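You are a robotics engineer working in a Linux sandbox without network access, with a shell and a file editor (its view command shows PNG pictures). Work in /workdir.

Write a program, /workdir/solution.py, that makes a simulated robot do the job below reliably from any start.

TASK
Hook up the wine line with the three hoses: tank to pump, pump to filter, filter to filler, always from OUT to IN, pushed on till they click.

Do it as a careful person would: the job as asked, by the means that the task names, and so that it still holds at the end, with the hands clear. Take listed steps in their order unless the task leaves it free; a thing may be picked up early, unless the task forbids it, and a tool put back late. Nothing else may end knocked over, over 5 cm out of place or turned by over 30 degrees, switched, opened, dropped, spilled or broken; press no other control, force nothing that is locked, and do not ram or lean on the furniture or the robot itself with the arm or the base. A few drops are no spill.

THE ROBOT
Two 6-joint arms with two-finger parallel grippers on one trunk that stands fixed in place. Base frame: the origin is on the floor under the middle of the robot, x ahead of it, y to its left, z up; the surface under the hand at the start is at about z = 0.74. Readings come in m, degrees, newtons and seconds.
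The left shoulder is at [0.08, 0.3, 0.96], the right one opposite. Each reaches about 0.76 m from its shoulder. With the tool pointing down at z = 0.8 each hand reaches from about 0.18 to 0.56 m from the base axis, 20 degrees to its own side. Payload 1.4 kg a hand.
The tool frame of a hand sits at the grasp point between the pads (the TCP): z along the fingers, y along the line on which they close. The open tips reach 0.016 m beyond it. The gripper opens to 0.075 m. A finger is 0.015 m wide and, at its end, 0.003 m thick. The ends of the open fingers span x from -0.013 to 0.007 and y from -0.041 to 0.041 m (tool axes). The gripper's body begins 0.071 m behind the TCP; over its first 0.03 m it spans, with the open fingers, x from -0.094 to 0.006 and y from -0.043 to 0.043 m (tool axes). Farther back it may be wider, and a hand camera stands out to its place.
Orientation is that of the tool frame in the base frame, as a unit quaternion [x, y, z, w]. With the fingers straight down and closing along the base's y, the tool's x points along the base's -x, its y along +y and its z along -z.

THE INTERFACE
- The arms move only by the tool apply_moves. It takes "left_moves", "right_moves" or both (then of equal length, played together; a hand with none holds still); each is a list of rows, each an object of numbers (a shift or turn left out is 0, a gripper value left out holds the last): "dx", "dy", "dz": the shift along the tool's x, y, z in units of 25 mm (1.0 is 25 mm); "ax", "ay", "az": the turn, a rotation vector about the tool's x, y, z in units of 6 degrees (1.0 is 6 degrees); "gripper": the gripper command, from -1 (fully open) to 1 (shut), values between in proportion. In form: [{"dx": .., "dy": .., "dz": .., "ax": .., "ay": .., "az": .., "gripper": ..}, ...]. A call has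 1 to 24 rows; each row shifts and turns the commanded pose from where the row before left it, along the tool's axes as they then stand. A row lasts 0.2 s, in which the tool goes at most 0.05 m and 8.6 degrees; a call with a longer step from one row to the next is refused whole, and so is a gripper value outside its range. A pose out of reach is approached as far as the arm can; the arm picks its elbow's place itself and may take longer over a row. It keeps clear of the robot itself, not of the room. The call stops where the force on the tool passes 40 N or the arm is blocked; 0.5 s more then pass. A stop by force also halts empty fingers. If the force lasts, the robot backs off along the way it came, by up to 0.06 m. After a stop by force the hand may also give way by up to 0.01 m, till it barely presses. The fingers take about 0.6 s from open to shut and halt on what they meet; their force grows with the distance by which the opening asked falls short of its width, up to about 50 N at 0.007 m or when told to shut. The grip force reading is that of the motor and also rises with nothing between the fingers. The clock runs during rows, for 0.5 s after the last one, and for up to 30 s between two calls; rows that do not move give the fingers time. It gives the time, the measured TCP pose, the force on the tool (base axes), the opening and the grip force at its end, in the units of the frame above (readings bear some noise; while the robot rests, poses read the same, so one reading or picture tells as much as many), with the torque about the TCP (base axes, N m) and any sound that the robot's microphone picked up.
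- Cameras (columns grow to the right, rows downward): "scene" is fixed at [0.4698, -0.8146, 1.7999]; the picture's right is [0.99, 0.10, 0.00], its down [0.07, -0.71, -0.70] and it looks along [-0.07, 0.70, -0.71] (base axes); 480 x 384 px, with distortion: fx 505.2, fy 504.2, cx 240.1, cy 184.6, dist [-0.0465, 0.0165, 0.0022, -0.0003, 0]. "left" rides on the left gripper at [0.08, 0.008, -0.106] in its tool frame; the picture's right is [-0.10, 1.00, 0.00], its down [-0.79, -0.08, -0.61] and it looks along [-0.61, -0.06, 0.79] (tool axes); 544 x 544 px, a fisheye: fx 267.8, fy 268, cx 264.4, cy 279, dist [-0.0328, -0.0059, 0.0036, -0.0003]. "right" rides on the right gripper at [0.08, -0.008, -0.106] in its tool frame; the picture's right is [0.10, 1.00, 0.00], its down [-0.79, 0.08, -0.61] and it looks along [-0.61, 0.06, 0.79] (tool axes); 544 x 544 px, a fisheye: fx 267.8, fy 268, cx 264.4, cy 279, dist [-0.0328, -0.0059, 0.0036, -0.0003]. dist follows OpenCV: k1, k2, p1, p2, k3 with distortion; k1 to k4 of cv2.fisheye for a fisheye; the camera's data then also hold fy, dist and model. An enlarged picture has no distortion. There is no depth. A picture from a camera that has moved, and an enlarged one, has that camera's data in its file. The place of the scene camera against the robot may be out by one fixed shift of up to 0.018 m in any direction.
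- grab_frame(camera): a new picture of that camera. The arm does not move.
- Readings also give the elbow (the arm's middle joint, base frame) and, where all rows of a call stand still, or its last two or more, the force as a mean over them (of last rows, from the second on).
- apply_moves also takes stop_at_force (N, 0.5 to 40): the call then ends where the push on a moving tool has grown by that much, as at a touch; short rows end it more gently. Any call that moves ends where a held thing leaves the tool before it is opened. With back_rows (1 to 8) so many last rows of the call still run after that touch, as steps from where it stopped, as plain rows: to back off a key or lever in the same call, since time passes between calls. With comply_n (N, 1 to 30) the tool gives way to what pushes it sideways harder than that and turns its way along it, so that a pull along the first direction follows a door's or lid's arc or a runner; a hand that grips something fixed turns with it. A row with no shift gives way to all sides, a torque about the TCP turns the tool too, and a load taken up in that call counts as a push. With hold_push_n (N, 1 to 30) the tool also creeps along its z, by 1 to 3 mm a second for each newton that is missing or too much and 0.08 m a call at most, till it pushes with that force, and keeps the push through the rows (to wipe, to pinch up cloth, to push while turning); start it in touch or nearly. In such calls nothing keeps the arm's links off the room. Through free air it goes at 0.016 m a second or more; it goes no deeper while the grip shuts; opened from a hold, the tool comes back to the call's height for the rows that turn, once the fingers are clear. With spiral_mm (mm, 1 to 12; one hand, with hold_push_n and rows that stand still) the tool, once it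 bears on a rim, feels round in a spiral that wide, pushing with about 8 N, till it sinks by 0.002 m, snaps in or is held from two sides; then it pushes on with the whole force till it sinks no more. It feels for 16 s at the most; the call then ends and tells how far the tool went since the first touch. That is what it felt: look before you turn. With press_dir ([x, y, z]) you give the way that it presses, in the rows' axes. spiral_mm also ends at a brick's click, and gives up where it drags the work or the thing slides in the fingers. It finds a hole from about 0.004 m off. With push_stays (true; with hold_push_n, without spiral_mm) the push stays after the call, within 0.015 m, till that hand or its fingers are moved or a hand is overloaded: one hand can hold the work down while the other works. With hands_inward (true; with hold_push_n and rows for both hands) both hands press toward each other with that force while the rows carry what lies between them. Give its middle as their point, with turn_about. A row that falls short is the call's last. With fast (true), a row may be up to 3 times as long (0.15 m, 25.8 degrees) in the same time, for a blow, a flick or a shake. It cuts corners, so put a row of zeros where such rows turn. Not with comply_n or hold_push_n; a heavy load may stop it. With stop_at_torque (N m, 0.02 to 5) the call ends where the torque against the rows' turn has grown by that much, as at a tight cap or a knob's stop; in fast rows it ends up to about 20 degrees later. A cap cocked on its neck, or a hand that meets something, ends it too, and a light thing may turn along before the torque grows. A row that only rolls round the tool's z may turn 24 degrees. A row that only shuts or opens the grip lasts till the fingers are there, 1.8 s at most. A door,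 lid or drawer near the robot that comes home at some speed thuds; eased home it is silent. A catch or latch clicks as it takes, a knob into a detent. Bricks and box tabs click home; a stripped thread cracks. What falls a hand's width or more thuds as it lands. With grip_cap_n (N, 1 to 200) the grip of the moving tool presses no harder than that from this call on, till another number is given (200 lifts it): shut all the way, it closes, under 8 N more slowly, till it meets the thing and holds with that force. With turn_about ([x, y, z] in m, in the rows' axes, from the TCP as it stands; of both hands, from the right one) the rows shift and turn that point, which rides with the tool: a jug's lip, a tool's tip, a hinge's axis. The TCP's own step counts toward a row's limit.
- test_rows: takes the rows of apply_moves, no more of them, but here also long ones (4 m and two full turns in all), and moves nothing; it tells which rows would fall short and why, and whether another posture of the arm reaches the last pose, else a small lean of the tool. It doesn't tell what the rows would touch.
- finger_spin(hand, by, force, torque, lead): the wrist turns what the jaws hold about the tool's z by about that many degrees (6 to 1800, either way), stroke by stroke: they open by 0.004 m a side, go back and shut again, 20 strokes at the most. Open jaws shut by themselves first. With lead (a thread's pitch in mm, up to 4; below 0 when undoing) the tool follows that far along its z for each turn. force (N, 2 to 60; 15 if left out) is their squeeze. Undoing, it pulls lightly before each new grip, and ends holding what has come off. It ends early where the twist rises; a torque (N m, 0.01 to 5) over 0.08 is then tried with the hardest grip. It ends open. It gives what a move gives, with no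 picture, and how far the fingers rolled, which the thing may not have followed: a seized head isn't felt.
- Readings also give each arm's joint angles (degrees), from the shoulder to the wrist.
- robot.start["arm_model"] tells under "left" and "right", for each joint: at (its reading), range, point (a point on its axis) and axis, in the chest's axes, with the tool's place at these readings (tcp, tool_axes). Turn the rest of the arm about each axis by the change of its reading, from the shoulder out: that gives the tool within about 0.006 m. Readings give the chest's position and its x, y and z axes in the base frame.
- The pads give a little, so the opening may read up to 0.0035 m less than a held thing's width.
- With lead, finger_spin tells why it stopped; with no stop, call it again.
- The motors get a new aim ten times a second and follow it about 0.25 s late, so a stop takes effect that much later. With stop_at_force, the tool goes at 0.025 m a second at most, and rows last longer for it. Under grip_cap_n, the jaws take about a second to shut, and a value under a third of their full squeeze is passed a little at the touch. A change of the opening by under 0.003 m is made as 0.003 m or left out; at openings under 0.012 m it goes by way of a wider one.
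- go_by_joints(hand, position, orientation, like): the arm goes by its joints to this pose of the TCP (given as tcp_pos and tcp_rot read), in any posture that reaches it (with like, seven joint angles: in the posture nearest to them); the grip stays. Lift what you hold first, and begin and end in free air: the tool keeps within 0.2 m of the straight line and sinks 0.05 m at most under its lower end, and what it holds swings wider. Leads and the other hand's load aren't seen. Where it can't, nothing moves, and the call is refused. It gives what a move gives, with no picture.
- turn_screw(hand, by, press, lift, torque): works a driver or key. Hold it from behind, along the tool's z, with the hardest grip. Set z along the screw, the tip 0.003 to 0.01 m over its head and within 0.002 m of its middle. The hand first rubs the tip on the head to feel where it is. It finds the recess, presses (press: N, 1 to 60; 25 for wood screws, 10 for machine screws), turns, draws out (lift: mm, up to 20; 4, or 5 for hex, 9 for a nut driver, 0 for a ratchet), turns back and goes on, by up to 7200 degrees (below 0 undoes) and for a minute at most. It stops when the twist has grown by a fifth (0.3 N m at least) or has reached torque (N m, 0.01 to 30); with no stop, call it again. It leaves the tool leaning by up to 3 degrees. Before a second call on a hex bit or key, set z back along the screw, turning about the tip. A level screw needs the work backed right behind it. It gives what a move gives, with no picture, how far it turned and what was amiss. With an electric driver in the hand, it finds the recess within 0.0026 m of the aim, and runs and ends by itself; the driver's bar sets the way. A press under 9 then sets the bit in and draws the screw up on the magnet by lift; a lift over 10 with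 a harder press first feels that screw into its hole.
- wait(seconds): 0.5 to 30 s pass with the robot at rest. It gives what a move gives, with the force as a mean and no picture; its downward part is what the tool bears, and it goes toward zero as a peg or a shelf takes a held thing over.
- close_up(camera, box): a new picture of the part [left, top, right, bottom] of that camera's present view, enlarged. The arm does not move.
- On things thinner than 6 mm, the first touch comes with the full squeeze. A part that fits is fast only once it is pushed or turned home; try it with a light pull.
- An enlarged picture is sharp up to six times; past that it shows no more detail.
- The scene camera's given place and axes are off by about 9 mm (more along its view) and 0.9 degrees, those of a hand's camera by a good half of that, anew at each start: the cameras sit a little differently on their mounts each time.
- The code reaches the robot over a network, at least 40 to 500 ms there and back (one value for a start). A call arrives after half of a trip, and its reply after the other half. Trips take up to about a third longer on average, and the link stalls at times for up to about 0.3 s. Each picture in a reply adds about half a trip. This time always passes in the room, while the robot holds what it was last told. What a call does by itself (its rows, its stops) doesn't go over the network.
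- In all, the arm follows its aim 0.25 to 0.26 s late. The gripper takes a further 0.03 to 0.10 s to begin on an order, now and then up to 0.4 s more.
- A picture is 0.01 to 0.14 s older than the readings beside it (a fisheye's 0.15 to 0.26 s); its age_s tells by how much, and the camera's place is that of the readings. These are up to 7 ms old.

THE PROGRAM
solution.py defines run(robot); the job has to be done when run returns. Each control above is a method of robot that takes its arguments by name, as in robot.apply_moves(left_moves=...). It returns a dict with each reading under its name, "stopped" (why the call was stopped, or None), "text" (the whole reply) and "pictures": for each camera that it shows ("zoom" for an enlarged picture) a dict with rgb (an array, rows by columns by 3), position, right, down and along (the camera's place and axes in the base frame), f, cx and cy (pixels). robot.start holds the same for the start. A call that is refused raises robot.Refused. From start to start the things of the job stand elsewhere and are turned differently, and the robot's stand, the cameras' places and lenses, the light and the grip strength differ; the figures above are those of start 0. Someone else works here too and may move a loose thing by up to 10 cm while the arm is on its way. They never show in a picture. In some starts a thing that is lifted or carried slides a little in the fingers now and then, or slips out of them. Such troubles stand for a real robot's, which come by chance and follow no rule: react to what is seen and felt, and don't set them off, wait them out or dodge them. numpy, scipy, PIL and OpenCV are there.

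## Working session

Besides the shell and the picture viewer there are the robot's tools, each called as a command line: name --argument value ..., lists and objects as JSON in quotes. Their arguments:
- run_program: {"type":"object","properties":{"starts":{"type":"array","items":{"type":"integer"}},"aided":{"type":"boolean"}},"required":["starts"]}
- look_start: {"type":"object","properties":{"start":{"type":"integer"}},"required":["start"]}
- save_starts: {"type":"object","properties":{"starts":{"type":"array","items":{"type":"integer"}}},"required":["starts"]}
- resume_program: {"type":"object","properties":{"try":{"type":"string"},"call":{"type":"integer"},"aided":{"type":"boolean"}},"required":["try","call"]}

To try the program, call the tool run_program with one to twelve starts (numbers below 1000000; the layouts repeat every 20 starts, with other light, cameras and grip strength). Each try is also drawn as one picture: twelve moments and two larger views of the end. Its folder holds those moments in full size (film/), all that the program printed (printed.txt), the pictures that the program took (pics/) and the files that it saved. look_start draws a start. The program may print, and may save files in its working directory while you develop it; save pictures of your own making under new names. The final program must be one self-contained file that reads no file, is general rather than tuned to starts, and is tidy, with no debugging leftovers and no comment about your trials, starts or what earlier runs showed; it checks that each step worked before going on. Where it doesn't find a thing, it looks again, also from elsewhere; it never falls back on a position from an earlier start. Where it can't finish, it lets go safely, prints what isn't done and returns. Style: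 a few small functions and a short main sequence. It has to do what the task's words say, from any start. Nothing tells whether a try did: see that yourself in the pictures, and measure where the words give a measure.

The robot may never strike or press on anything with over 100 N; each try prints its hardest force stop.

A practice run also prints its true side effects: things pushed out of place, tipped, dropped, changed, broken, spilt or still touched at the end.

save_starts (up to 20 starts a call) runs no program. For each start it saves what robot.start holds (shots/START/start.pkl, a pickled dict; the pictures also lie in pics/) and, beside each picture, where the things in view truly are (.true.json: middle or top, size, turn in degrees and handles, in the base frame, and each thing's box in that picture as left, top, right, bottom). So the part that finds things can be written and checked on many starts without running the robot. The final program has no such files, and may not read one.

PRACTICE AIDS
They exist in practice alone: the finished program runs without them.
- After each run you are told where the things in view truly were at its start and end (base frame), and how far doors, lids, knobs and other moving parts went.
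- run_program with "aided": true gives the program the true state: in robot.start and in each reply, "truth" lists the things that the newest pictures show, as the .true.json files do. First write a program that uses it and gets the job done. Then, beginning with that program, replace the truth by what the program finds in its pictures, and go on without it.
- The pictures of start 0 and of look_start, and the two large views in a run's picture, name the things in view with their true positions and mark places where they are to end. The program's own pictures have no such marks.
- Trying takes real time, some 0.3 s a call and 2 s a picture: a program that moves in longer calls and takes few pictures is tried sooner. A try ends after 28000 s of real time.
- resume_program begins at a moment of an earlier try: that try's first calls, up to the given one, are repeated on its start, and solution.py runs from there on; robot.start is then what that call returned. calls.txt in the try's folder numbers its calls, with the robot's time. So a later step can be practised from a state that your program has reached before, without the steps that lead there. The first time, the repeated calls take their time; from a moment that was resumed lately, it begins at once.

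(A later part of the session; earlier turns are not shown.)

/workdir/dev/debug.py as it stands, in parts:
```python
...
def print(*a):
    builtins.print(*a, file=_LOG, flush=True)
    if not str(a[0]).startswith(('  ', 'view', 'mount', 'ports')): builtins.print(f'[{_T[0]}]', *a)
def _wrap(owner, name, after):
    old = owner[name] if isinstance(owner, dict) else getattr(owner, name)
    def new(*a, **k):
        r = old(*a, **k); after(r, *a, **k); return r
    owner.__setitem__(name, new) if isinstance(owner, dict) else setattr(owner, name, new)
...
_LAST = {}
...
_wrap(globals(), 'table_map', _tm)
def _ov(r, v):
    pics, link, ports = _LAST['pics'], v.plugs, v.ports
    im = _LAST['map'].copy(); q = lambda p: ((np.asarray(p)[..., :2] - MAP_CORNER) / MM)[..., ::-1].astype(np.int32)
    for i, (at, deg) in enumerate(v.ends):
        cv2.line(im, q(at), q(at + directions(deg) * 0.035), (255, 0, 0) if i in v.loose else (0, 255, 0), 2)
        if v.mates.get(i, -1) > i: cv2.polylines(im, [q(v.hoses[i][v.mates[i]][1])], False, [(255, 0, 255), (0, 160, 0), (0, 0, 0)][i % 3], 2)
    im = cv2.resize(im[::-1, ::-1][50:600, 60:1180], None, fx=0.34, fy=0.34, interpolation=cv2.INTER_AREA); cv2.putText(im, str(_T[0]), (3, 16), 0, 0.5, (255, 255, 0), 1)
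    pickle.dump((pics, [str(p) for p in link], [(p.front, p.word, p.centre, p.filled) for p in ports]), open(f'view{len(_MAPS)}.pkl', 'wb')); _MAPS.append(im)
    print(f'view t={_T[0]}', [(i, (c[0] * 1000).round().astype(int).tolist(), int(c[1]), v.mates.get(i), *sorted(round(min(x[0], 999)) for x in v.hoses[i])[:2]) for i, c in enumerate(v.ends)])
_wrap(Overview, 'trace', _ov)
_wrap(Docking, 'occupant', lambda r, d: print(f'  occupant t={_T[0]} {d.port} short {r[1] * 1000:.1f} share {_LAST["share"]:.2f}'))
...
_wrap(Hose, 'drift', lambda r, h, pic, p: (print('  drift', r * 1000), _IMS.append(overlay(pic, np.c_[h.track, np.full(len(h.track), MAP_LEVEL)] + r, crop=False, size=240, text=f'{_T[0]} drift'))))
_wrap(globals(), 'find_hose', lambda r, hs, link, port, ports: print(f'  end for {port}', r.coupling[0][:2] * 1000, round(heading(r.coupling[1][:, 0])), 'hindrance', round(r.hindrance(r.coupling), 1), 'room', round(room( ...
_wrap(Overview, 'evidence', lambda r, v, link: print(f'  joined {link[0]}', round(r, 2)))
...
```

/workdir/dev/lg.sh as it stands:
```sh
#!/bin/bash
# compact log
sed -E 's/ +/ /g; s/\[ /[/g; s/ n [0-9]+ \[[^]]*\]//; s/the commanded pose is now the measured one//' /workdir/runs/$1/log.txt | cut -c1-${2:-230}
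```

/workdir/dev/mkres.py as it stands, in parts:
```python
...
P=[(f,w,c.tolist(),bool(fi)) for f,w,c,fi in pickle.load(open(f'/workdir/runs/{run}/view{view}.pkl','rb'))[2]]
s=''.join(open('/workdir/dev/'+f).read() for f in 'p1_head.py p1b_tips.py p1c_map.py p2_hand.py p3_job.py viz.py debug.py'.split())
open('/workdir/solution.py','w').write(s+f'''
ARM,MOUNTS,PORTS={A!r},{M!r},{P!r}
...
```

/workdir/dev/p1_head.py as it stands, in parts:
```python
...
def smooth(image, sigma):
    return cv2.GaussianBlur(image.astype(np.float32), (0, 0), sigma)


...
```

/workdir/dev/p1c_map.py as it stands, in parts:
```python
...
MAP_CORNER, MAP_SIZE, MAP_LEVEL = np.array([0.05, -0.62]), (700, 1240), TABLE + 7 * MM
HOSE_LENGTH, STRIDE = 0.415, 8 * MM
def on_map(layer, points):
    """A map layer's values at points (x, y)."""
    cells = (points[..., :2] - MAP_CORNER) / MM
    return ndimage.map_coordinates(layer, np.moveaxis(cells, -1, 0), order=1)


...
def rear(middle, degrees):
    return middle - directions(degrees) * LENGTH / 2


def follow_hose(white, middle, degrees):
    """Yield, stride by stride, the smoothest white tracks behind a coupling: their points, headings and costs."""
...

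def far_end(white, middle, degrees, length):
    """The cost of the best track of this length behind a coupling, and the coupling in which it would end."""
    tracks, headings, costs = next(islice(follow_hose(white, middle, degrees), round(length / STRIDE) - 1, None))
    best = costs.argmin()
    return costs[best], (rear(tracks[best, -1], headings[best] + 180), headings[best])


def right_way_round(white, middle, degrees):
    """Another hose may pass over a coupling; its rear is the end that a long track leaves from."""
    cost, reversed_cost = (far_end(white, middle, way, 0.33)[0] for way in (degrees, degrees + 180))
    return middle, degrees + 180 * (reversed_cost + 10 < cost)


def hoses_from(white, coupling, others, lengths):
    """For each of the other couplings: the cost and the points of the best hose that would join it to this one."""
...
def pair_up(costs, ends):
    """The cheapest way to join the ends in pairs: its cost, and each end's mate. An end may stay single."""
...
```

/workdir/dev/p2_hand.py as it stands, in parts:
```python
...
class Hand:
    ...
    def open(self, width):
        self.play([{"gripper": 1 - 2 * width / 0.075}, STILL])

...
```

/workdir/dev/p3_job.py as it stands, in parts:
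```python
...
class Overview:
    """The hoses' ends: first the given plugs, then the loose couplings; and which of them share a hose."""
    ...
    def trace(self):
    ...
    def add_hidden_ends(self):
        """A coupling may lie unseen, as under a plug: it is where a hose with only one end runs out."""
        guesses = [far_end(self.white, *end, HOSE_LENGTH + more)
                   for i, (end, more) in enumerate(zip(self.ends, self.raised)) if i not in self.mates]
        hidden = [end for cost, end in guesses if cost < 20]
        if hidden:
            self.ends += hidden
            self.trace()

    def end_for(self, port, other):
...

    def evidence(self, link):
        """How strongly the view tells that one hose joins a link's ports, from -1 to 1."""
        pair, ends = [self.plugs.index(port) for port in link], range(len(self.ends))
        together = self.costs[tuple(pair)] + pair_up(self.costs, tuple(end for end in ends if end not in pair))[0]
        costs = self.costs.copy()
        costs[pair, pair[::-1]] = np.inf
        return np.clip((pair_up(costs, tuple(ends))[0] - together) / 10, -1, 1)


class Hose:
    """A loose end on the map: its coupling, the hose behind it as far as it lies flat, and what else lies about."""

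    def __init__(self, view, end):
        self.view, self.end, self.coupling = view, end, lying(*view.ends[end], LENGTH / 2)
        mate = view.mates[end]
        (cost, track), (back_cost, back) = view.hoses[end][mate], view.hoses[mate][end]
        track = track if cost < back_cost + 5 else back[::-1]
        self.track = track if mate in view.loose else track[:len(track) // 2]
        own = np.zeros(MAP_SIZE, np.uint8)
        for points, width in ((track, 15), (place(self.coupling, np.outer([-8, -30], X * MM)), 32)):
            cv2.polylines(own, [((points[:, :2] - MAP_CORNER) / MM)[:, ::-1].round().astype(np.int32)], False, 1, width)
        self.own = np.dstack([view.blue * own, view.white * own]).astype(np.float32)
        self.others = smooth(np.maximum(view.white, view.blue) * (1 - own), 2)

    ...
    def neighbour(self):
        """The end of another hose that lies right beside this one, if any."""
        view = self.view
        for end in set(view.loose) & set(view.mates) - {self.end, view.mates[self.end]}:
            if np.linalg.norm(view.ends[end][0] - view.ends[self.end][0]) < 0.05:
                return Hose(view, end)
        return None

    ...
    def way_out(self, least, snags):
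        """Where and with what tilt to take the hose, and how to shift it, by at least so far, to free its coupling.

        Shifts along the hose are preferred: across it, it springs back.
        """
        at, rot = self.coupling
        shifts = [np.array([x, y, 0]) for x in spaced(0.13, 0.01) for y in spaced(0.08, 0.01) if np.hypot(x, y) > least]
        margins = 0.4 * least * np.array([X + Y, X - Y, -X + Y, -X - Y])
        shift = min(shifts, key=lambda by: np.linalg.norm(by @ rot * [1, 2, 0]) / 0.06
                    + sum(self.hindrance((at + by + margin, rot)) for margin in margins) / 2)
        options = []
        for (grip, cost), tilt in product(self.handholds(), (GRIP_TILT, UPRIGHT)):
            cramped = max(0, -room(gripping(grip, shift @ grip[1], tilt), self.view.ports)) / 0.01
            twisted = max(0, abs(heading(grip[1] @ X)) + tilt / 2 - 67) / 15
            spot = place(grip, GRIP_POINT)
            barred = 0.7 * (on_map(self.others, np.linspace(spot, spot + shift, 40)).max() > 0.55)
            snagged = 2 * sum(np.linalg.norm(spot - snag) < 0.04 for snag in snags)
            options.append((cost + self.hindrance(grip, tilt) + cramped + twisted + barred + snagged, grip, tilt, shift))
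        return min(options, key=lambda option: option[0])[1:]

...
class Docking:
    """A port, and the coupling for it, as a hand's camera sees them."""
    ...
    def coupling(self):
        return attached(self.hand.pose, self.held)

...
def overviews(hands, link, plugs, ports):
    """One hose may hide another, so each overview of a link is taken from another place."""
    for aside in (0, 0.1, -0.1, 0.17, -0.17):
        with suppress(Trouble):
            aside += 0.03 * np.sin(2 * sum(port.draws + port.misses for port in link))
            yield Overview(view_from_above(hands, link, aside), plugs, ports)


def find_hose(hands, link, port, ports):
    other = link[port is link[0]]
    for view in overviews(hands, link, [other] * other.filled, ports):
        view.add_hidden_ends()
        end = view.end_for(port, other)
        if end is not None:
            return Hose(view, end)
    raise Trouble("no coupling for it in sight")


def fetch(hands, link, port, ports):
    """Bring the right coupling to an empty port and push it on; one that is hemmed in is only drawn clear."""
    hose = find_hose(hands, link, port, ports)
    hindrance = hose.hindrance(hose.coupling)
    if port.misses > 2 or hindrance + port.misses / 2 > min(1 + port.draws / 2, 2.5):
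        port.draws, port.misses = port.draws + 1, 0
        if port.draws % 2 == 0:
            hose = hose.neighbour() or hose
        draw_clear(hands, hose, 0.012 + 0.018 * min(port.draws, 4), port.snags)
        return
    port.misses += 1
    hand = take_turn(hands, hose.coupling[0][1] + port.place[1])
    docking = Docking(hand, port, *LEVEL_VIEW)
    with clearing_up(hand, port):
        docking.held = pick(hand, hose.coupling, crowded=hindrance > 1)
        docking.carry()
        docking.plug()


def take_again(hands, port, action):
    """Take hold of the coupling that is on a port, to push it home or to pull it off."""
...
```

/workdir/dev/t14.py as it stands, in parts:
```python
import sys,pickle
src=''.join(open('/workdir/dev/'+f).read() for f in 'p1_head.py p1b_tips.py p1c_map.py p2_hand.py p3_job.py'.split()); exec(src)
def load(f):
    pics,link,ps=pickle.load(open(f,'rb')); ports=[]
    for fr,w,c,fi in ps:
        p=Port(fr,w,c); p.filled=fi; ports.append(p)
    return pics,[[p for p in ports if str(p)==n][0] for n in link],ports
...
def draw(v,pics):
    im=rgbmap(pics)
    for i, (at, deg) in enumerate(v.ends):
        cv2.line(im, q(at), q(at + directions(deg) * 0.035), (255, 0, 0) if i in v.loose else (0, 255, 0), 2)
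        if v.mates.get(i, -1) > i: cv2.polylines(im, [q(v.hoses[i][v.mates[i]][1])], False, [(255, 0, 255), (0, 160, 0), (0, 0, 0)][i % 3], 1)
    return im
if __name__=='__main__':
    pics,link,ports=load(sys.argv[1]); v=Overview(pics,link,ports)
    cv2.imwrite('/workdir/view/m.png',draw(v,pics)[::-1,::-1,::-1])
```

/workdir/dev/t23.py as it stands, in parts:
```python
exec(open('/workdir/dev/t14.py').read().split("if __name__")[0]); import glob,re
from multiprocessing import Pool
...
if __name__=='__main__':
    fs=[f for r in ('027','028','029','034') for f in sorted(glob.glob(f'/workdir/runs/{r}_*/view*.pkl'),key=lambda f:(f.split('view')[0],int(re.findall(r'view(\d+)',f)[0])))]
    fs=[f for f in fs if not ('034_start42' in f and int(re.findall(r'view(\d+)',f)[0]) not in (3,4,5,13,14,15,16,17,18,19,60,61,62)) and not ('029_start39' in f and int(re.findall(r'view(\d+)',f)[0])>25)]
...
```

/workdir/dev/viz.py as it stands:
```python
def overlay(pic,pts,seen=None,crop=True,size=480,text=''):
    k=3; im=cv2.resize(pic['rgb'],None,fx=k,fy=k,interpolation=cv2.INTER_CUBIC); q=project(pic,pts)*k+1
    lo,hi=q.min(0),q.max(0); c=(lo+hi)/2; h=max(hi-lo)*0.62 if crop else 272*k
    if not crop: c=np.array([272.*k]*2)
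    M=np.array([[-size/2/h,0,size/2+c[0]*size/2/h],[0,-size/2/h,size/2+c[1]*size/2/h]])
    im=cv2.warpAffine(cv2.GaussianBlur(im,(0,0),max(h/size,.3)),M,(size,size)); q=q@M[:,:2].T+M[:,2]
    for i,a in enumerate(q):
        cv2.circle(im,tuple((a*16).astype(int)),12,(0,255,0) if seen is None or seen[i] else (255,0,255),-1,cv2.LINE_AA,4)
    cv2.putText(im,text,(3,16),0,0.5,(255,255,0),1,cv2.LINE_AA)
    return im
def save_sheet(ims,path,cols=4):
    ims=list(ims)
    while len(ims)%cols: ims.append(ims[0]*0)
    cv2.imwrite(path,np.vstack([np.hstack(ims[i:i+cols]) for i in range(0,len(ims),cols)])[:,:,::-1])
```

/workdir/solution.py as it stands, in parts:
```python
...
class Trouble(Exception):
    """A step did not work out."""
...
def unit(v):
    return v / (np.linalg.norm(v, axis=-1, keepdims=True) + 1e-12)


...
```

```bash
ls /tmp/bash_jobs.1000/0f85e7af3bf8; head -1 /tmp/t23.txt; grep -c "evidence 1.00" /tmp/t23.txt; grep -v "evidence 1.00" /tmp/t23.txt | cut -c1-170; tail -1 /tmp/t23.txt
```

```text
pid
rc
stderr
stdout
waiter
505
78
505
027_start11/view2 singles [[478.0, -352.0]] -> [(9, [483.0, -199.0], -10)]
027_start14/view1 singles [[402.0, -354.0]] -> [(17, [385.0, -206.0], -2)]
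027_start15/view0 singles [[434.0, -468.0]] -> [(8, [407.0, -316.0], 2)]
027_start15/view1 singles [[438.0, -464.0]] -> [(7, [413.0, -315.0], 2)]
027_start16/view0 singles [[510.0, -282.0]] -> [(6, [435.0, -128.0], 8)]
027_start16/view1 singles [[502.0, -254.0]] -> [(9, [436.0, -114.0], 15)]
027_start16/view2 singles [[502.0, -254.0]] -> [(9, [437.0, -114.0], 15)]
027_start17/view0 singles [[466.0, -254.0]] -> [(10, [410.0, -118.0], 5)]
027_start17/view1 singles [[462.0, -242.0]] -> [(10, [405.0, -99.0], 15)]
027_start18/view0 singles [[422.0, -330.0]] -> [(9, [405.0, -179.0], -2)]
027_start18/view1 singles [[420.0, -324.0]] -> [(9, [405.0, -175.0], -3)]
028_start18/view1 singles [[420.0, -326.0]] -> [(9, [405.0, -174.0], -2)]
028_start18/view2 evidence -1.00
028_start18/view3 evidence -1.00
028_start18/view4 evidence -1.00
028_start18/view12 evidence -0.76
028_start18/view13 evidence -0.70
028_start18/view14 evidence -0.88
028_start19/view2 evidence -1.00
028_start19/view3 evidence -1.00
028_start19/view4 evidence -1.00
028_start19/view13 evidence -0.29
028_start19/view14 evidence -0.23
028_start19/view15 evidence -0.50
028_start19/view17 evidence -0.05
028_start19/view18 evidence 0.38
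028_start19/view20 singles [[338.0, -296.0]] -> [(6, [408.0, -97.0], -21)]
028_start19/view22 singles [[338.0, -296.0]] -> [(7, [402.0, -104.0], -21)]
028_start4/view0 singles [[480.0, -392.0]] -> [(7, [483.0, -239.0], -11)]
028_start4/view1 singles [[480.0, -392.0]] -> [(7, [481.0, -243.0], -16)]
028_start4/view2 evidence -1.00
028_start4/view3 evidence -1.00
028_start4/view4 evidence -1.00
028_start4/view11 evidence -1.00
028_start4/view12 evidence -1.00
028_start4/view13 evidence -1.00
028_start7/view2 evidence -1.00
028_start7/view3 evidence -1.00
028_start7/view4 evidence -1.00
028_start7/view10 evidence -1.00
028_start7/view11 evidence -1.00
028_start7/view12 evidence -1.00
028_start7/view14 evidence 0.43
029_start20/view1 singles [[388.0, -224.0]] -> [(28, [384.0, -92.0], -36)]
029_start21/view0 singles [[336.0, -340.0]] -> [(30, [348.0, -185.0], -10)]
029_start21/view1 singles [[338.0, -342.0]] -> [(30, [348.0, -183.0], -9)]
029_start26/view0 singles [[568.0, -202.0]] -> [(8, [504.0, -63.0], 15)]
029_start26/view1 singles [[568.0, -204.0]] -> [(8, [506.0, -63.0], 15)]
029_start26/view7 singles [[574.0, -214.0]] -> [(5, [499.0, -59.0], 24)]
029_start28/view1 singles [[458.0, -368.0]] -> [(8, [368.0, -232.0], 29)]
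029_start28/view6 singles [[408.0, -54.0]] -> [(5, [478.0, 261.0], 19)]
029_start28/view7 singles [[404.0, -52.0]] -> [(4, [479.0, 260.0], 19)]
029_start28/view8 singles [[404.0, -44.0]] -> [(5, [475.0, 259.0], 17)]
029_start28/view10 singles [[402.0, -34.0]] -> [(8, [460.0, 286.0], 27)]
029_start28/view11 singles [[402.0, -34.0]] -> [(7, [461.0, 286.0], 27)]
029_start34/view1 singles [[404.0, -384.0]] -> [(13, [383.0, -209.0], -2)]
029_start34/view2 singles [[402.0, -354.0]] -> [(11, [385.0, -206.0], -7)]
029_start34/view3 evidence 0.21
029_start34/view7 singles [[500.0, 28.0]] -> [(5, [526.0, 308.0], 16)]
029_start34/view8 singles [[500.0, 28.0]] -> [(5, [527.0, 305.0], 12)]
029_start34/view10 singles [[498.0, 30.0]] -> [(11, [515.0, 329.0], 22)]
029_start34/view11 singles [[498.0, 30.0]] -> [(8, [517.0, 327.0], 22)]
029_start37/view1 singles [[462.0, -248.0]] -> [(8, [406.0, -111.0], 9)]
029_start39/view7 evidence 0.05
029_start39/view9 singles [[434.0, -176.0]] -> [(10, [466.0, 135.0], 24)]
029_start39/view10 singles [[394.0, -122.0]] -> [(12, [336.0, -296.0], 321)]
029_start39/view11 singles [[394.0, -124.0]] -> [(15, [475.0, 143.0], 15)]
029_start39/view12 singles [[390.0, -130.0]] -> [(12, [340.0, -297.0], 322)]
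029_start39/view13 singles [[390.0, -132.0]] -> [(12, [336.0, -295.0], 322)]
029_start39/view14 singles [[386.0, -66.0]] -> [(17, [387.0, 280.0], 60)]
029_start39/view15 singles [[388.0, -66.0]] -> [(15, [388.0, 280.0], 60)]
029_start39/view16 singles [[388.0, -66.0]] -> [(15, [388.0, 279.0], 60)]
029_start39/view17 singles [[386.0, -70.0]] -> [(17, [386.0, 279.0], 60)]
029_start39/view18 singles [[300.0, -186.0], [360.0, 24.0], [358.0, 0.0]] -> [(51, [39.0, 181.0], 121), (15, [429.0, 305.0], 39), (16, [424.0, 301.0], 40)]
029_start39/view19 singles [[356.0, 0.0]] -> [(10, [495.0, 120.0], -14)]
029_start39/view20 singles [[358.0, 0.0]] -> [(17, [418.0, 304.0], 45)]
029_start39/view21 singles [[300.0, -184.0], [362.0, 26.0], [358.0, 0.0]] -> [(47, [284.0, 163.0], 45), (16, [505.0, 145.0], -1), (17, [502.0, 141.0], -5)]
029_start39/view22 singles [[300.0, -186.0], [360.0, 22.0], [356.0, 0.0]] -> [(45, [28.0, 173.0], 121), (11, [503.0, 133.0], -1), (12, [498.0, 130.0], -5)]
029_start39/view23 singles [[358.0, 0.0]] -> [(16, [423.0, 309.0], 40)]
029_start39/view24 singles [[300.0, -186.0], [362.0, 20.0], [358.0, -6.0]] -> [(51, [158.0, 215.0], 91), (14, [433.0, 305.0], 34), (16, [423.0, 301.0], 41)]
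029_start39/view25 singles [[356.0, -6.0]] -> [(11, [496.0, 127.0], -4)]
034_start23/view0 singles [[480.0, -392.0]] -> [(7, [386.0, -240.0], 21)]
034_start40/view0 singles [[388.0, -228.0]] -> [(24, [389.0, -76.0], -6)]
034_start40/view1 singles [[390.0, -244.0]] -> [(59, [167.0, 79.0], 85)]
034_start40/view2 singles [[394.0, -250.0]] -> [(21, [379.0, -74.0], -7)]
034_start41/view1 singles [[338.0, -344.0]] -> [(25, [347.0, -193.0], -19)]
034_start42/view4 singles [[420.0, 26.0]] -> [(10, [461.0, 434.0], 42)]
034_start42/view5 singles [[420.0, 26.0]] -> [(9, [466.0, 437.0], 42)]
034_start42/view14 singles [[422.0, 16.0]] -> [(11, [455.0, 432.0], 52)]
034_start42/view15 singles [[422.0, 16.0]] -> [(10, [460.0, 431.0], 47)]
034_start42/view16 singles [[422.0, 16.0]] -> [(12, [453.0, 435.0], 52)]
034_start42/view17 singles [[420.0, 26.0]] -> [(9, [455.0, 436.0], 47)]
034_start42/view18 singles [[422.0, 18.0]] -> [(14, [451.0, 439.0], 57)]
034_start42/view60 singles [[496.0, -6.0]] -> [(6, [581.0, 274.0], 6)]
034_start42/view61 singles [[496.0, -4.0]] -> [(9, [567.0, 302.0], 11)]
034_start42/view62 singles [[494.0, 4.0]] -> [(6, [574.0, 272.0], 2)]
034_start46/view0 singles [[574.0, -234.0]] -> [(5, [500.0, -72.0], 17)]
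034_start46/view1 singles [[576.0, -230.0]] -> [(6, [500.0, -70.0], 13)]
034_start52/view0 singles [[386.0, -308.0]] -> [(5, [418.0, -158.0], -22)]
034_start52/view1 singles [[384.0, -302.0]] -> [(6, [420.0, -155.0], -18)]
034_start54/view3 evidence 0.27
034_start54/view5 singles [[370.0, -88.0]] -> [(7, [447.0, 63.0], -27)]
034_start54/view6 singles [[370.0, -86.0]] -> [(7, [446.0, 60.0], -32)]
034_start59/view9 evidence -0.01
034_start59/view10 evidence -0.01
034_start59/view11 evidence -0.03
034_start59/view13 evidence -0.00
034_start59/view14 evidence 0.04
034_start79/view1 singles [[410.0, -184.0]] -> [(9, [433.0, -31.0], -7)]
034_start79/view9 evidence -0.03
034_start79/view10 evidence 0.05
034_start79/view15 evidence 1.00
```

```bash
cd /workdir; cat > dev/ed.py <<'E'
def sub(p, pairs):
    p='/workdir/dev/'+p; s=open(p).read()
    for a,b in pairs:
        assert s.count(a)==1,(p,a,s.count(a))
        s=s.replace(a,b)
    open(p,'w').write(s)
E
python3 - <<'E'
exec(open('/workdir/dev/ed.py').read())
sub('p1c_map.py',[('''def far_end(white, middle, degrees, length):
    """The cost of the best track of this length behind a coupling, and the coupling in which it would end."""
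''','''def far_ends(white, middle, degrees, length):
    """The costs of tracks of this length behind a coupling; the middles and headings of couplings at their ends."""
'''),('''    best = costs.argmin()
    return costs[best], (rear(tracks[best, -1], headings[best] + 180), headings[best])
''','''    return costs, rear(tracks[:, -1], headings + 180), headings
'''),('far_end(white, middle, way, 0.33)[0] for','far_ends(white, middle, way, 0.33)[0].min() for')])
sub('p3_job.py',[('''        """A coupling may lie unseen, as under a plug: it is where a hose with only one end runs out."""
        guesses = [far_end(self.white, *end, HOSE_LENGTH + more)
                   for i, (end, more) in enumerate(zip(self.ends, self.raised)) if i not in self.mates]
        hidden = [end for cost, end in guesses if cost < 20]
        if hidden:
            self.ends += hidden
            self.trace()
''','''        """A coupling may be covered, as by a plug: it is where a hose with only one end runs out in blue."""
        blue = ndimage.maximum_filter(smooth(self.blue, 3), 25)
        for end in set(range(len(self.ends))) - set(self.mates):
            costs, middles, headings = far_ends(self.white, *self.ends[end], HOSE_LENGTH + self.raised[end])
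            costs = costs + 20 * (1 - on_map(blue, middles))
            if costs.min() < 24 and end not in self.mates:
                self.ends.append((middles[costs.argmin()], headings[costs.argmin()]))
                self.trace()
''')])
E
cat > dev/t24.py <<'E'
exec(open('/workdir/dev/t14.py').read().split("if __name__")[0]); import glob,re
from multiprocessing import Pool
def one(name):
    pics,link,ports=load('/workdir/runs/'+name+'.pkl'); plugs=[p for p in link if p.filled]; v=Overview(pics,plugs,ports); n=len(v.ends)
    v.add_hidden_ends()
    im=cv2.resize(draw(v,pics)[::-1,::-1][50:600,60:1180],None,fx=.34,fy=.34,interpolation=cv2.INTER_AREA); cv2.putText(im,name,(3,16),0,.5,(255,255,0),1)
    return f'{name} -> {[((e[0]*1000).round().tolist(),round(e[1]),v.mates.get(n+i)) for i,e in enumerate(v.ends[n:])]}',im
if __name__=='__main__':
    with Pool(2) as p: r=p.map(one,sys.argv[1:],1)
    for t,_ in r: print(t)
    ims=[im for _,im in r]; ims+=[ims[0]*0]*(-len(ims)%4)
    cv2.imwrite('/workdir/view/m.png',np.vstack([np.hstack(ims[i:i+4]) for i in range(0,len(ims),4)])[...,::-1])
E
OMP_NUM_THREADS=1 python3 dev/t24.py 034_start42/view{4,5,14,15,16,17,60,61,62} 034_start54/view5 029_start28/view{6,10} 029_start34/view{7,10} 028_start19/view20 034_start40/view2
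```

```text
034_start42/view4 -> []
034_start42/view5 -> []
034_start42/view14 -> [([619.0, 281.0], -48, 0)]
034_start42/view15 -> []
034_start42/view16 -> [([615.0, 298.0], -38, 0)]
034_start42/view17 -> []
034_start42/view60 -> [([581.0, 274.0], 6, 0)]
034_start42/view61 -> [([567.0, 302.0], 11, 0)]
034_start42/view62 -> [([574.0, 272.0], 2, 0)]
034_start54/view5 -> []
029_start28/view6 -> [([399.0, -149.0], 359, 3)]
029_start28/view10 -> []
029_start34/view7 -> []
029_start34/view10 -> [([603.0, -91.0], 362, 2)]
028_start19/view20 -> [([408.0, -97.0], -21, 0)]
034_start40/view2 -> [([379.0, -74.0], -7, 5)]
```

View /workdir/view/m.png

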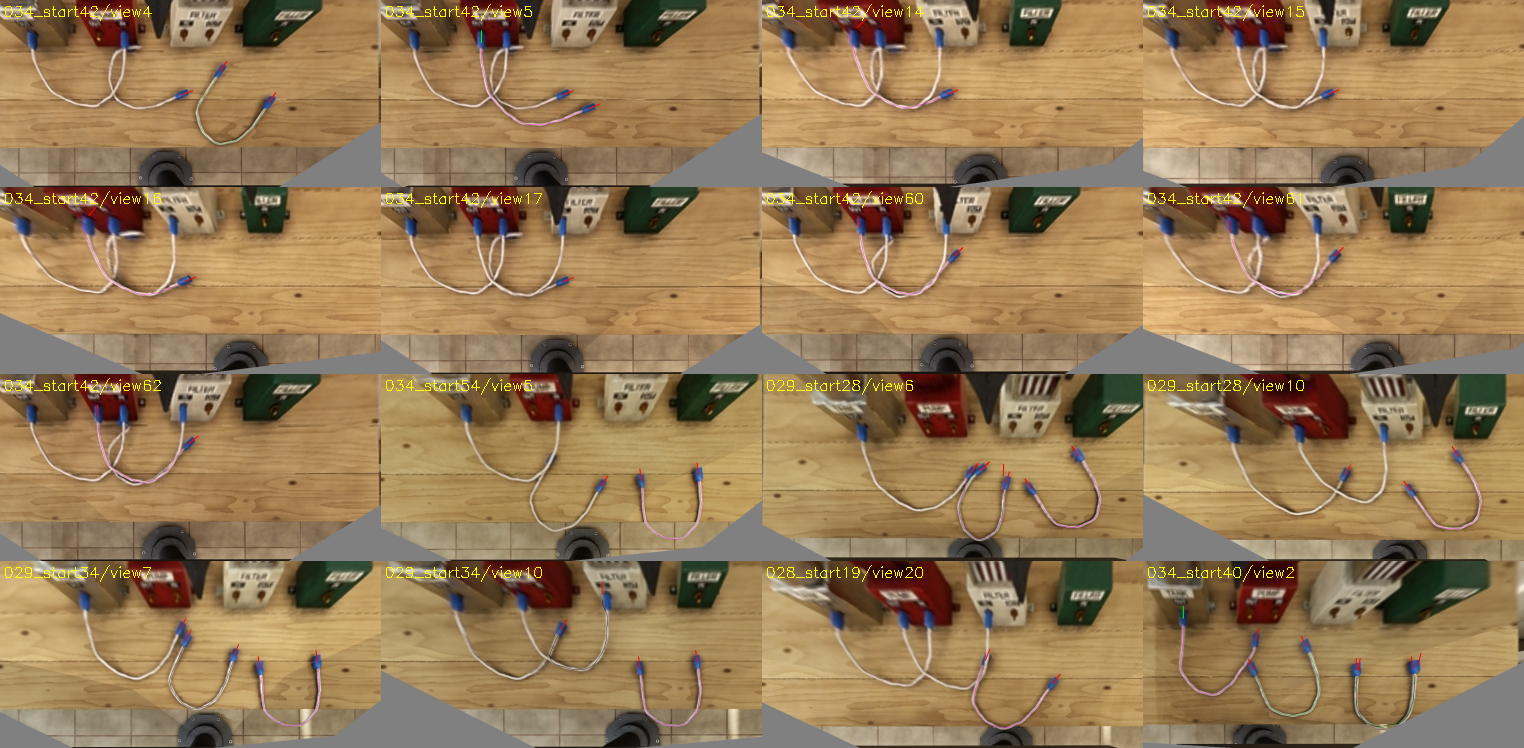

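```bash
cd /workdir; python3 - <<'E'
exec(open('/workdir/dev/ed.py').read())
s=open('/workdir/dev/p1c_map.py').read()
a=s.index('def far_ends('); b=s.index('def right_way_round')
s=s[:a]+'''def best_track(white, middle, degrees, length):
    """The cost and the points of the best track of this length behind a coupling."""
    tracks, _, costs = next(islice(follow_hose(white, middle, degrees), round(length / STRIDE) - 1, None))
    return costs.min(), tracks[costs.argmin()]


'''+s[b:]
s=s.replace('far_ends(white, middle, way, 0.33)[0].min() for','best_track(white, middle, way, 0.33)[0] for')
open('/workdir/dev/p1c_map.py','w').write(s)

s=open('/workdir/dev/p3_job.py').read()
a=s.index('        self.trace()\n\n    def shadow'); b=s.index('    def evidence(')
s=s[:a]+'''        self.loose = range(len(plugs), len(self.ends))
        raised = 0.035 * (np.arange(len(self.ends)) < len(plugs))  # a hose looks longer off the table
        self.hoses = [hoses_from(self.white, end, self.ends, HOSE_LENGTH + raised + more)
                      for end, more in zip(self.ends, raised)]
        costs = np.array([[cost for cost, _ in row] for row in self.hoses])
        self.costs = np.minimum(costs, costs.T)
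        self.mates = pair_up(self.costs, tuple(range(len(costs))))[1]

    def shadow(self, point):
        """Where a point above the table shows on the map."""
        return (self.eye + (point - self.eye) * (MAP_LEVEL - self.eye[2]) / (point[2] - self.eye[2]))[:2]

    def end_for(self, port, other):
        """The free end of the hose on the link's other port, or else the outermost loose end that may serve."""
        if other.filled and self.plugs.index(other) in self.mates:
            return self.mates[self.plugs.index(other)]
        ends = [end for end in self.loose if not (other.filled and end in self.mates)]
        return max(ends, key=lambda end: (port.place - other.place)[1] * self.ends[end][0][1], default=None)

'''+s[b:]
open('/workdir/dev/p3_job.py','w').write(s)
sub('p3_job.py',[
('''    """A loose end on the map: its coupling, the hose behind it as far as it lies flat, and what else lies about."""
''','''    """A loose end on the map: its coupling, the hose behind it as far as it lies flat, and what else lies about.

    stray: the hose's other end does not show.
    """
'''),
('''        mate = view.mates[end]
        (cost, track), (back_cost, back) = view.hoses[end][mate], view.hoses[mate][end]
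        track = track if cost < back_cost + 5 else back[::-1]
''','''        mate, self.stray = view.mates.get(end), end not in view.mates
        if self.stray:
            _, track = best_track(view.white, *view.ends[end], HOSE_LENGTH)
        else:
            (cost, track), (back_cost, back) = view.hoses[end][mate], view.hoses[mate][end]
            track = track if cost < back_cost + 5 else back[::-1]
'''),
('{self.end, view.mates[self.end]}','{self.end, view.mates.get(self.end)}'),
('''        Shifts along the hose are preferred: across it, it springs back.
''','''        Shifts along the hose are preferred: across it, it springs back. A stray hose is pulled out by this end.
'''),
('''        margins = 0.4 * least''','''        if self.stray:
            shifts = [by for by in shifts if by[:2] @ unit(at[:2] - self.track[-1]) > 0.07]
        margins = 0.4 * least'''),
('''    other = link[port is link[0]]
    for view in overviews(hands, link, [other] * other.filled, ports):
        view.add_hidden_ends()
        end = view.end_for(port, other)
        if end is not None:
            return Hose(view, end)
    raise Trouble("no coupling for it in sight")
''','''    """The hose for a port. Where the end of a plugged one is hidden, its plug has to come off again."""
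    other, hose = link[port is link[0]], None
    for view in overviews(hands, link, [other] * other.filled, ports):
        end = view.end_for(port, other)
        if end is not None:
            hose = Hose(view, end)
            if not hose.stray:
                break
    if hose:
        return hose
    if other.filled:
        take_again(hands, other, Docking.unplug)
    raise Trouble("no coupling for it in sight")
'''),
('    if port.misses > 2 or hindrance','    if hose.stray or port.misses > 2 or hindrance'),
])
sub('debug.py',[
("def _ov(r, v):\n    pics, link, ports = _LAST['pics'], v.plugs, v.ports\n","def _ov(r, v, pics, link, ports):\n"),
("_wrap(Overview, 'trace', _ov)","_wrap(Overview, '__init__', _ov)"),
("'hindrance', round(","'stray' * r.stray, 'hindrance', round("),
])
E
python3 dev/mkres.py 034_start42 14; awk '$2>780 && $2<800' runs/034_start42/calls.txt | head -12; python3 -c "exec(open('/workdir/solution.py').read()); print([(p[0][0],p[1],p[3]) for p in PORTS])"
```

```text
468 781.9 s apply_moves
469 783.3 s apply_moves
470 783.4 s close_up
471 784.3 s close_up
472 785.1 s close_up
473 785.4 s close_up
474 785.6 s close_up
475 793.5 s apply_moves
476 797.0 s apply_moves
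477 798.5 s apply_moves
478 798.6 s close_up
479 799.2 s close_up
[('TANK', 'OUT', True), ('FILTER', 'IN', True), ('FILTER', 'OUT', False), ('FILLER', 'IN', False), ('PUMP', 'OUT', True), ('PUMP', 'IN', True)]
[0.0] [('TANK', 'OUT', True), ('FILTER', 'IN', True), ('FILTER', 'OUT', False), ('FILLER', 'IN', False), ('PUMP', 'OUT', True), ('PUMP', 'IN', True)]
```

```bash
cd /workdir; python3 - <<'E'
exec(open('/workdir/dev/ed.py').read())
sub('p3_job.py',[('[other] * other.filled','[other] if other.filled else []')])
E
python3 dev/mkres.py 034_start42 14
```

```text
(no output)
```

resume_program --try "034_start42" --call 474

```text
start 42: the program ran to its end; ended at 3940 s after 2070 calls; force stops 13, the hardest at 82 N; side effects: none; picture: runs/035_start42/film.png
truly, at the start (base frame, m): wine hose middle [0.316, 0.308, 0.747]; hose coupling middle [0.39, 0.426, 0.749], turned -68.0 degrees; hose coupling middle [0.45, 0.27, 0.75], turned -70.0 degrees; wine hose middle [0.369, 0.186, 0.745]; hose coupling middle [0.508, 0.197, 0.749], turned -123.0 degrees; hose coupling middle [0.416, 0.054, 0.749], turned -122.0 degrees; wine hose middle [0.341, -0.097, 0.745]; hose coupling middle [0.481, -0.086, 0.749], turned -123.0 degrees; hose coupling middle [0.389, -0.229, 0.749], turned -123.0 degrees
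truly, at the end (base frame, m): wine hose middle [0.435, 0.301, 0.765]; hose coupling middle [0.535, 0.42, 0.79], turned -90.0 degrees; hose coupling middle [0.535, 0.182, 0.79], turned -90.0 degrees; wine hose middle [0.3, -0.181, 0.745]; hose coupling middle [0.333, -0.075, 0.755], turned -82.0 degrees; hose coupling middle [0.442, -0.18, 0.749], turned -51.0 degrees; wine hose middle [0.436, 0.124, 0.764]; hose coupling middle [0.535, 0.248, 0.79], turned -90.0 degrees; hose coupling middle [0.534, 0.028, 0.789], turned -89.0 degrees
(hand on the robot's body); the commanded pose is now the measured one
[2725.2] TANK OUT: the right hand was stopped: stopped in row 2 (right hand): the force on the tool passed its limit at 51 N (the readings are from after the stop) (hand on the robot's body); the commanded pose is now the measured one
[2726.1] TANK OUT: the right hand was stopped: stopped in row 2 (right hand): the force on the tool passed its limit at 48 N (the readings are from after the stop) (hand on the robot's body); the commanded pose is now the measured one
[2727.0] TANK OUT: the right hand was stopped: stopped in row 2 (right hand): the force on the tool passed its limit at 47 N (the readings are from after the stop) (hand on the robot's body); the commanded pose is now the measured one
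[2789.1] FILTER OUT: the fingers do not get round the coupling
[2827.0] FILTER OUT: the fingers do not get round the coupling
[2864.3] FILTER OUT: the fingers do not get round the coupling
[2947.0] FILTER OUT: the coupling is not where it was
[2979.6] FILTER OUT: the coupling is not where it was
[3009.0] FILTER OUT: the coupling is not where it was
[3062.0] Checking the line again: FILTER OUT could not be hooked up
[3121.1] FILTER OUT: the coupling is not where it was
[3150.6] FILTER OUT: the coupling is not where it was
[3182.1] FILTER OUT: the coupling is not where it was
[3303.7] FILTER OUT: the coupling is not where it was
[3333.8] FILTER OUT: the coupling is not where it was
[3363.3] FILTER OUT: the coupling is not where it was
[3366.6] Checking the line again: FILTER OUT could not be hooked up
[3461.0] FILTER OUT: the coupling is not where it was
[3491.4] FILTER OUT: the coupling is not where it was
[3519.3] FILTER OUT: the coupling is not where it was
[3592.1] FILTER OUT: the coupling is not where it was
[3622.7] FILTER OUT: the coupling is not where it was
[3652.6] FILTER OUT: the coupling is not where it was
[3656.7] Checking the line again: FILTER OUT could not be hooked up
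[3748.2] FILTER OUT: the coupling is not where it was
[3775.9] FILTER OUT: the coupling is not where it was
[3804.8] FILTER OUT: the coupling is not where it was
[3846.4] FILTER OUT: the hose is caught
[3876.3] FILTER OUT: the coupling is not where it was
[3903.3] FILTER OUT: the coupling is not where it was
[3931.5] FILTER OUT: the coupling is not where it was
[3935.0] Checking the line again: FILTER OUT could not be hooked up
[3935.0] The line is not hooked up: not sure of FILTER OUT, FILLER IN
[3939.7] real 3685
```

```bash
cd /workdir; dev/lg.sh 035_start42 190 | grep "end for\|way_out\|feel\|pop\|!.*stopped=s\|^[A-Z]\|reach" | sed 's/stopped in row/row/; s/the force on the tool passed its limit//; s/(the readings are from after the stop)//' | cut -c1-170 | awk '/^TANK OUT: the right/{next} {print}' | head -90
```

```text
 reach far as the arm can: row 3 (row 3: joint 4 at its end (1 is at the shoulder); short by 0.034 m and 0.0 degrees)
 end for FILTER OUT [429.1 0.4] -68 stray hindrance 0.2 room 30
 way_out grip [-207.3 66. 0. ] at [412.6 217.3] 66 end 0 tilt -8 shift [30. -70. 0.]
 feel t=882.0 True off by [3.1 -2.3 11.3] F [0.5 1.2 3.4] 
 feel t=890.1 False off by [6.5 6.9 -0.1] F [-2.9 5.4 2.5] 
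 end for FILTER OUT [556.1 161.9] -108 hindrance 45.6 room -132
 way_out grip [30. -154.2 0. ] at [400.2 181. ] 70 end 1 tilt -8 shift [-110. -80. 0.]
 feel t=930.4 True off by [0.7 -0.9 5.4] F [0.6 -0.2 1.6] 
 feel t=936.4 True off by [114.9 59.3 2. ] F [-3.1 1.8 1.3] row 8 (left hand): the force on the tool changed by as much as was asked; the c
FILTER OUT: the hose is caught
 end for FILTER OUT [554.1 161.9] -108 hindrance 45.1 room -130
 way_out grip [-13.5 -142.2 0. ] at [423. 218.7] 62 end 1 tilt 45 shift [-130. -30. 0.]
 feel t=975.3 True off by [0.8 0.9 11.3] F [1.1 -3.6 1.3] 
 feel t=980.8 True off by [130.5 18.7 11.3] F [0.5 0.6 0. ] row 7 (left hand): the force on the tool changed by as much as was asked; the c
FILTER OUT: the hose is caught
 end for FILTER OUT [571.5 206.5] 60 hindrance 38.7 room -111
 way_out grip [-40.8 72. 0. ] at [488.8 207.1] -16 end 1 tilt 45 shift [-130. -80. 0.]
 feel t=1019.7 True off by [5.9 -0.6 7.3] F [-1.4 -1.2 0.3] 
 feel t=1024.7 True off by [127.2 79.3 12.3] F [3.5 -1. -0.8] row 5 (left hand): the force on the tool changed by as much as was asked; the c
FILTER OUT: the hose is caught
 reach r as the arm can: row 12 (row 12: joint 4 at its end (1 is at the shoulder); short by 0.015 m and 1.0 degrees)
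 end for FILTER OUT [573.5 220.5] 60 hindrance 39.0 room -113
 way_out grip [-218. 1.1 0. ] at [463.5 32.2] -37 end 1 tilt 45 shift [-130. -30. 0.]
 feel t=1091.0 True off by [2.1 -0.3 8.9] F [0. -0.6 2.2] 
 feel t=1096.4 True off by [123.6 26.3 15.8] F [-0.7 1.7 0.3] row 7 (left hand): the force on the tool changed by as much as was asked; the c
FILTER OUT: the hose is caught
 reach far as the arm can: row 3 (row 3: joint 4 at its end (1 is at the shoulder); short by 0.023 m and 0.0 degrees)
 end for FILTER OUT [502.1 -2.1] -32 stray hindrance 6.8 room -19
 way_out grip [-29. -0. 0.] at [477.5 13.3] -32 end 0 tilt 45 shift [30. -80. 0.]
 feel t=1174.9 False off by [0. -1.4 2.7] F [-2.2 -2.3 4.8] 
 feel t=1176.4 True off by [0.8 -2.2 25. ] F [0.6 4.5 0.9] 
 feel t=1184.1 True off by [-2. 38.8 -0.1] F [-4.3 -2.2 0.1] row 20 (right hand): the force on the tool changed by as much as was asked; the
FILTER OUT: the hose is caught
 reach far as the arm can: row 3 (row 3: joint 4 at its end (1 is at the shoulder); short by 0.012 m and 0.0 degrees)
 end for FILTER OUT [530.8 -46.9] -28 stray hindrance 1.0 room -2
 way_out grip [-29. 0.5 0. ] at [505.4 -32.8] -27 end 0 tilt 45 shift [30. -80. 0.]
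 feel t=1254.8 False off by [0.6 -0.9 0.3] F [-0.6 -0.8 2.4] 
 feel t=1256.3 True off by [1.5 -2. 20.9] F [-2.4 -1.3 0.1] 
 feel t=1264.5 False off by [-1.3 0.2 -1. ] F [2.8 3.1 -2.2] 
 end for FILTER OUT [560.7 195. ] 88 hindrance 37.8 room -113
 way_out grip [-252.7 124. 0. ] at [427.9 -53.2] -70 end 1 tilt -8 shift [-130. -60. 0.]
 feel t=1295.9 False off by [-2. 0.8 3.5] F [2.7 -0.6 9.1] 
 feel t=1297.2 True off by [-1.7 1.1 26.4] F [3.1 -0.8 1.9] 
 feel t=1307.3 False off by [0.3 -1.5 1.9] F [2.1 0.9 -1.9] 
Checking the line again: FILTER OUT could not be hooked up
 end for FILTER OUT [452. 90.9] 84 hindrance 0.4 room -1
 feel t=1379.2 False off by [-0.9 0.3 0.4] F [-2.5 1.9 4.5] 
 feel t=1388.8 False off by [1. 9. 3.1] F [0.1 1.7 1.1] 
FILTER OUT: the coupling is not where it was
 end for FILTER OUT [461.7 -57.1] -116 hindrance 4.7 room -14
 way_out grip [-20.3 -153.8 0. ] at [332.3 28.6] 56 end 1 tilt -8 shift [-60. -60. 0.]
 feel t=1430.8 True off by [-0.5 1.1 13. ] F [-0.6 -1. 2.4] 
 feel t=1439.0 False off by [7.4 3.4 -1.1] F [3.6 1.8 -1.9] 
 end for FILTER OUT [458. -40.9] -96 hindrance 3.5 room -10
 way_out grip [-75.1 -73.8 0. ] at [392.5 41.5] 10 end 1 tilt 45 shift [-30. -80. 0.]
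 feel t=1472.8 False off by [-1.1 1. -0.4] F [-0.8 -1.8 1.5] 
 feel t=1474.6 True off by [1.2 1.3 15.6] F [-1. 2.7 -0.2] 
 feel t=1482.9 False off by [1.3 2.2 2.9] F [1.2 2.9 -2.6] 
 reach ed as far as the arm can: row 1 (row 1: the arm would meet the robot's body; short by 0.007 m and 0.0 degrees)
 reach ed as far as the arm can: row 1 (row 1: the arm would meet the robot's body; short by 0.031 m and 4.0 degrees)
 reach ed as far as the arm can: row 1 (row 1: the arm would meet the robot's body; short by 0.035 m and 5.0 degrees)
 reach ed as far as the arm can: row 1 (row 1: the arm would meet the robot's body; short by 0.031 m and 4.0 degrees)
 reach ed as far as the arm can: row 1 (row 1: the arm would meet the robot's body; short by 0.031 m and 4.0 degrees)
 reach ed as far as the arm can: row 1 (row 1: the arm would meet the robot's body; short by 0.035 m and 5.0 degrees)
 reach ed as far as the arm can: row 1 (row 1: the arm would meet the robot's body; short by 0.031 m and 4.0 degrees)
 reach ed as far as the arm can: row 1 (row 1: the arm would meet the robot's body; short by 0.034 m and 2.0 degrees)
 reach ed as far as the arm can: row 1 (row 1: the arm would meet the robot's body; short by 0.033 m and 5.0 degrees)
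 reach ed as far as the arm can: row 1 (row 1: the arm would meet the robot's body; short by 0.035 m and 2.0 degrees)
 reach r as the arm can: row 12 (row 12: joint 4 at its end (1 is at the shoulder); short by 0.018 m and 1.0 degrees)
 end for FILTER OUT [478.7 -22.1] -48 hindrance 4.0 room -7
 way_out grip [-77.4 -12.8 0. ] at [417.4 26.8] 29 end 1 tilt 45 shift [-60. 60. 0.]
 reach ed as far as the arm can: row 1 (row 1: the arm would meet the robot's body; short by 0.034 m and 2.0 degrees)
 reach ed as far as the arm can: row 1 (row 1: the arm would meet the robot's body; short by 0.033 m and 5.0 degrees)
 reach ed as far as the arm can: row 1 (row 1: the arm would meet the robot's body; short by 0.034 m and 2.0 degrees)
 reach ached as far as the arm can: row 5 (row 5: the arm would meet the other arm; short by 0.019 m and 6.0 degrees)
 reach ached as far as the arm can: row 1 (row 1: the arm would meet the other arm; short by 0.031 m and 5.0 degrees)
 reach ached as far as the arm can: row 1 (row 1: the arm would meet the other arm; short by 0.014 m and 1.0 degrees)
 reach oached as far as the arm can: row 1 (row 1: the arm would meet the other arm; short by 0.01 m and 1.0 degrees)
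 feel t=1530.1 False off by [-36.3 -15.2 194.1] F [2.1 -3.1 0.9] 
 reach oached as far as the arm can: row 1 (row 1: the arm would meet the other arm; short by 0.01 m and 1.0 degrees)
 feel t=1531.0 False off by [-36.3 -15.2 216.1] F [2.3 -2.7 1.1] 
FILTER OUT: the fingers do not get down to the hose
 reach ed as far as the arm can: row 1 (row 1: the arm would meet the robot's body; short by 0.032 m and 4.0 degrees)
 reach ed as far as the arm can: row 1 (row 1: the arm would meet the robot's body; short by 0.033 m and 5.0 degrees)
 reach hed as far as the arm can: row 1 (row 1: the arm would meet the robot's body; short by 0.03 m and 4.0 degrees)
 reach ed as far as the arm can: row 1 (row 1: the arm would meet the robot's body; short by 0.032 m and 4.0 degrees)
 reach ed as far as the arm can: row 1 (row 1: the arm would meet the robot's body; short by 0.034 m and 5.0 degrees)
 reach ed as far as the arm can: row 1 (row 1: the arm would meet the robot's body; short by 0.032 m and 4.0 degrees)
 reach ed as far as the arm can: row 1 (row 1: the arm would meet the robot's body; short by 0.031 m and 4.0 degrees)
 reach ed as far as the arm can: row 1 (row 1: the arm would meet the robot's body; short by 0.034 m and 5.0 degrees)
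```

```bash
cd /workdir; dev/lg.sh 035_start42 170 | awk '/t=1531.0/,0' | grep "end for\|way_out\|feel\|pop\|!.*stopped=s" | sed 's/stopped in row/row/; s/the force on the tool passed its limit//; s/(the readings are from after the stop)//' | cut -c1-130 | awk '/stopped=/{n++} n<3' | tail -14; python3 -c "
from PIL import Image
a=Image.open('runs/035_start42/maps.png'); print(a.size)
W,H=381,187; n=a.size[1]//H*4
idx=[0,5,6,7,8,13,18,19,20,21,22,23,24,26,28,32,36,40,44,n-5]
im=Image.new('RGB',(1524,H*5))
for k,i in enumerate(idx): im.paste(a.crop((i%4*W,i//4*H,i%4*W+W,i//4*H+H)),(k%4*W,k//4*H))
im.save('/tmp/m.png')"; ls runs/035_start42/film
```

```text
 feel t=2389.0 False off by [-30.6 -12.4 139.1] F [-0.2 1. 1.7] 
 feel t=2439.8 False off by [-2.6 -1.2 -0.1] F [0.3 0.1 2.9] 
 end for FILTER OUT [478.7 -22.1] -48 hindrance 4.1 room -7
 way_out grip [-2.6 -179.9 0. ] at [343.3 -140.6] -77 end 1 tilt -8 shift [-70. 60. 0.]
 end for FILTER OUT [478.7 -22.1] -48 hindrance 4.0 room -7
 way_out grip [-84.8 -53.2 0. ] at [382.4 5.3] 21 end 1 tilt -8 shift [-60. 60. 0.]
 feel t=2613.2 False off by [-3.8 -13.6 96.6] F [0.2 1. 0.9] 
 feel t=2614.0 False off by [-3.8 -13.5 118.6] F [0.8 -0.2 -0.1] 
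 end for FILTER OUT [477.7 -25. ] -52 hindrance 4.3 room -9
 way_out grip [-33.9 8.6 0. ] at [463.6 7. ] -32 end 1 tilt 45 shift [-70. 60. 0.]
 feel t=2698.8 True off by [12.6 -3.9 16.7] F [-2. 1.9 0.8] 
 feel t=2706.5 False off by [4.4 -3.3 4.2] F [3.4 -2.6 -1.4] 
 ! t=2715.5 right stopped=row 2 (right hand):  at 82 N  (hand on the robot's body);
 ! t=2716.5 right stopped=row 2 (right hand):  at 53 N  (hand on the robot's body);
(1524, 5236)
00_0s.png
01_88s.png
02_193s.png
03_376s.png
04_727s.png
05_1008s.png
06_1389s.png
07_1896s.png
08_2590s.png
09_3029s.png
10_3537s.png
11_3940s.png
```

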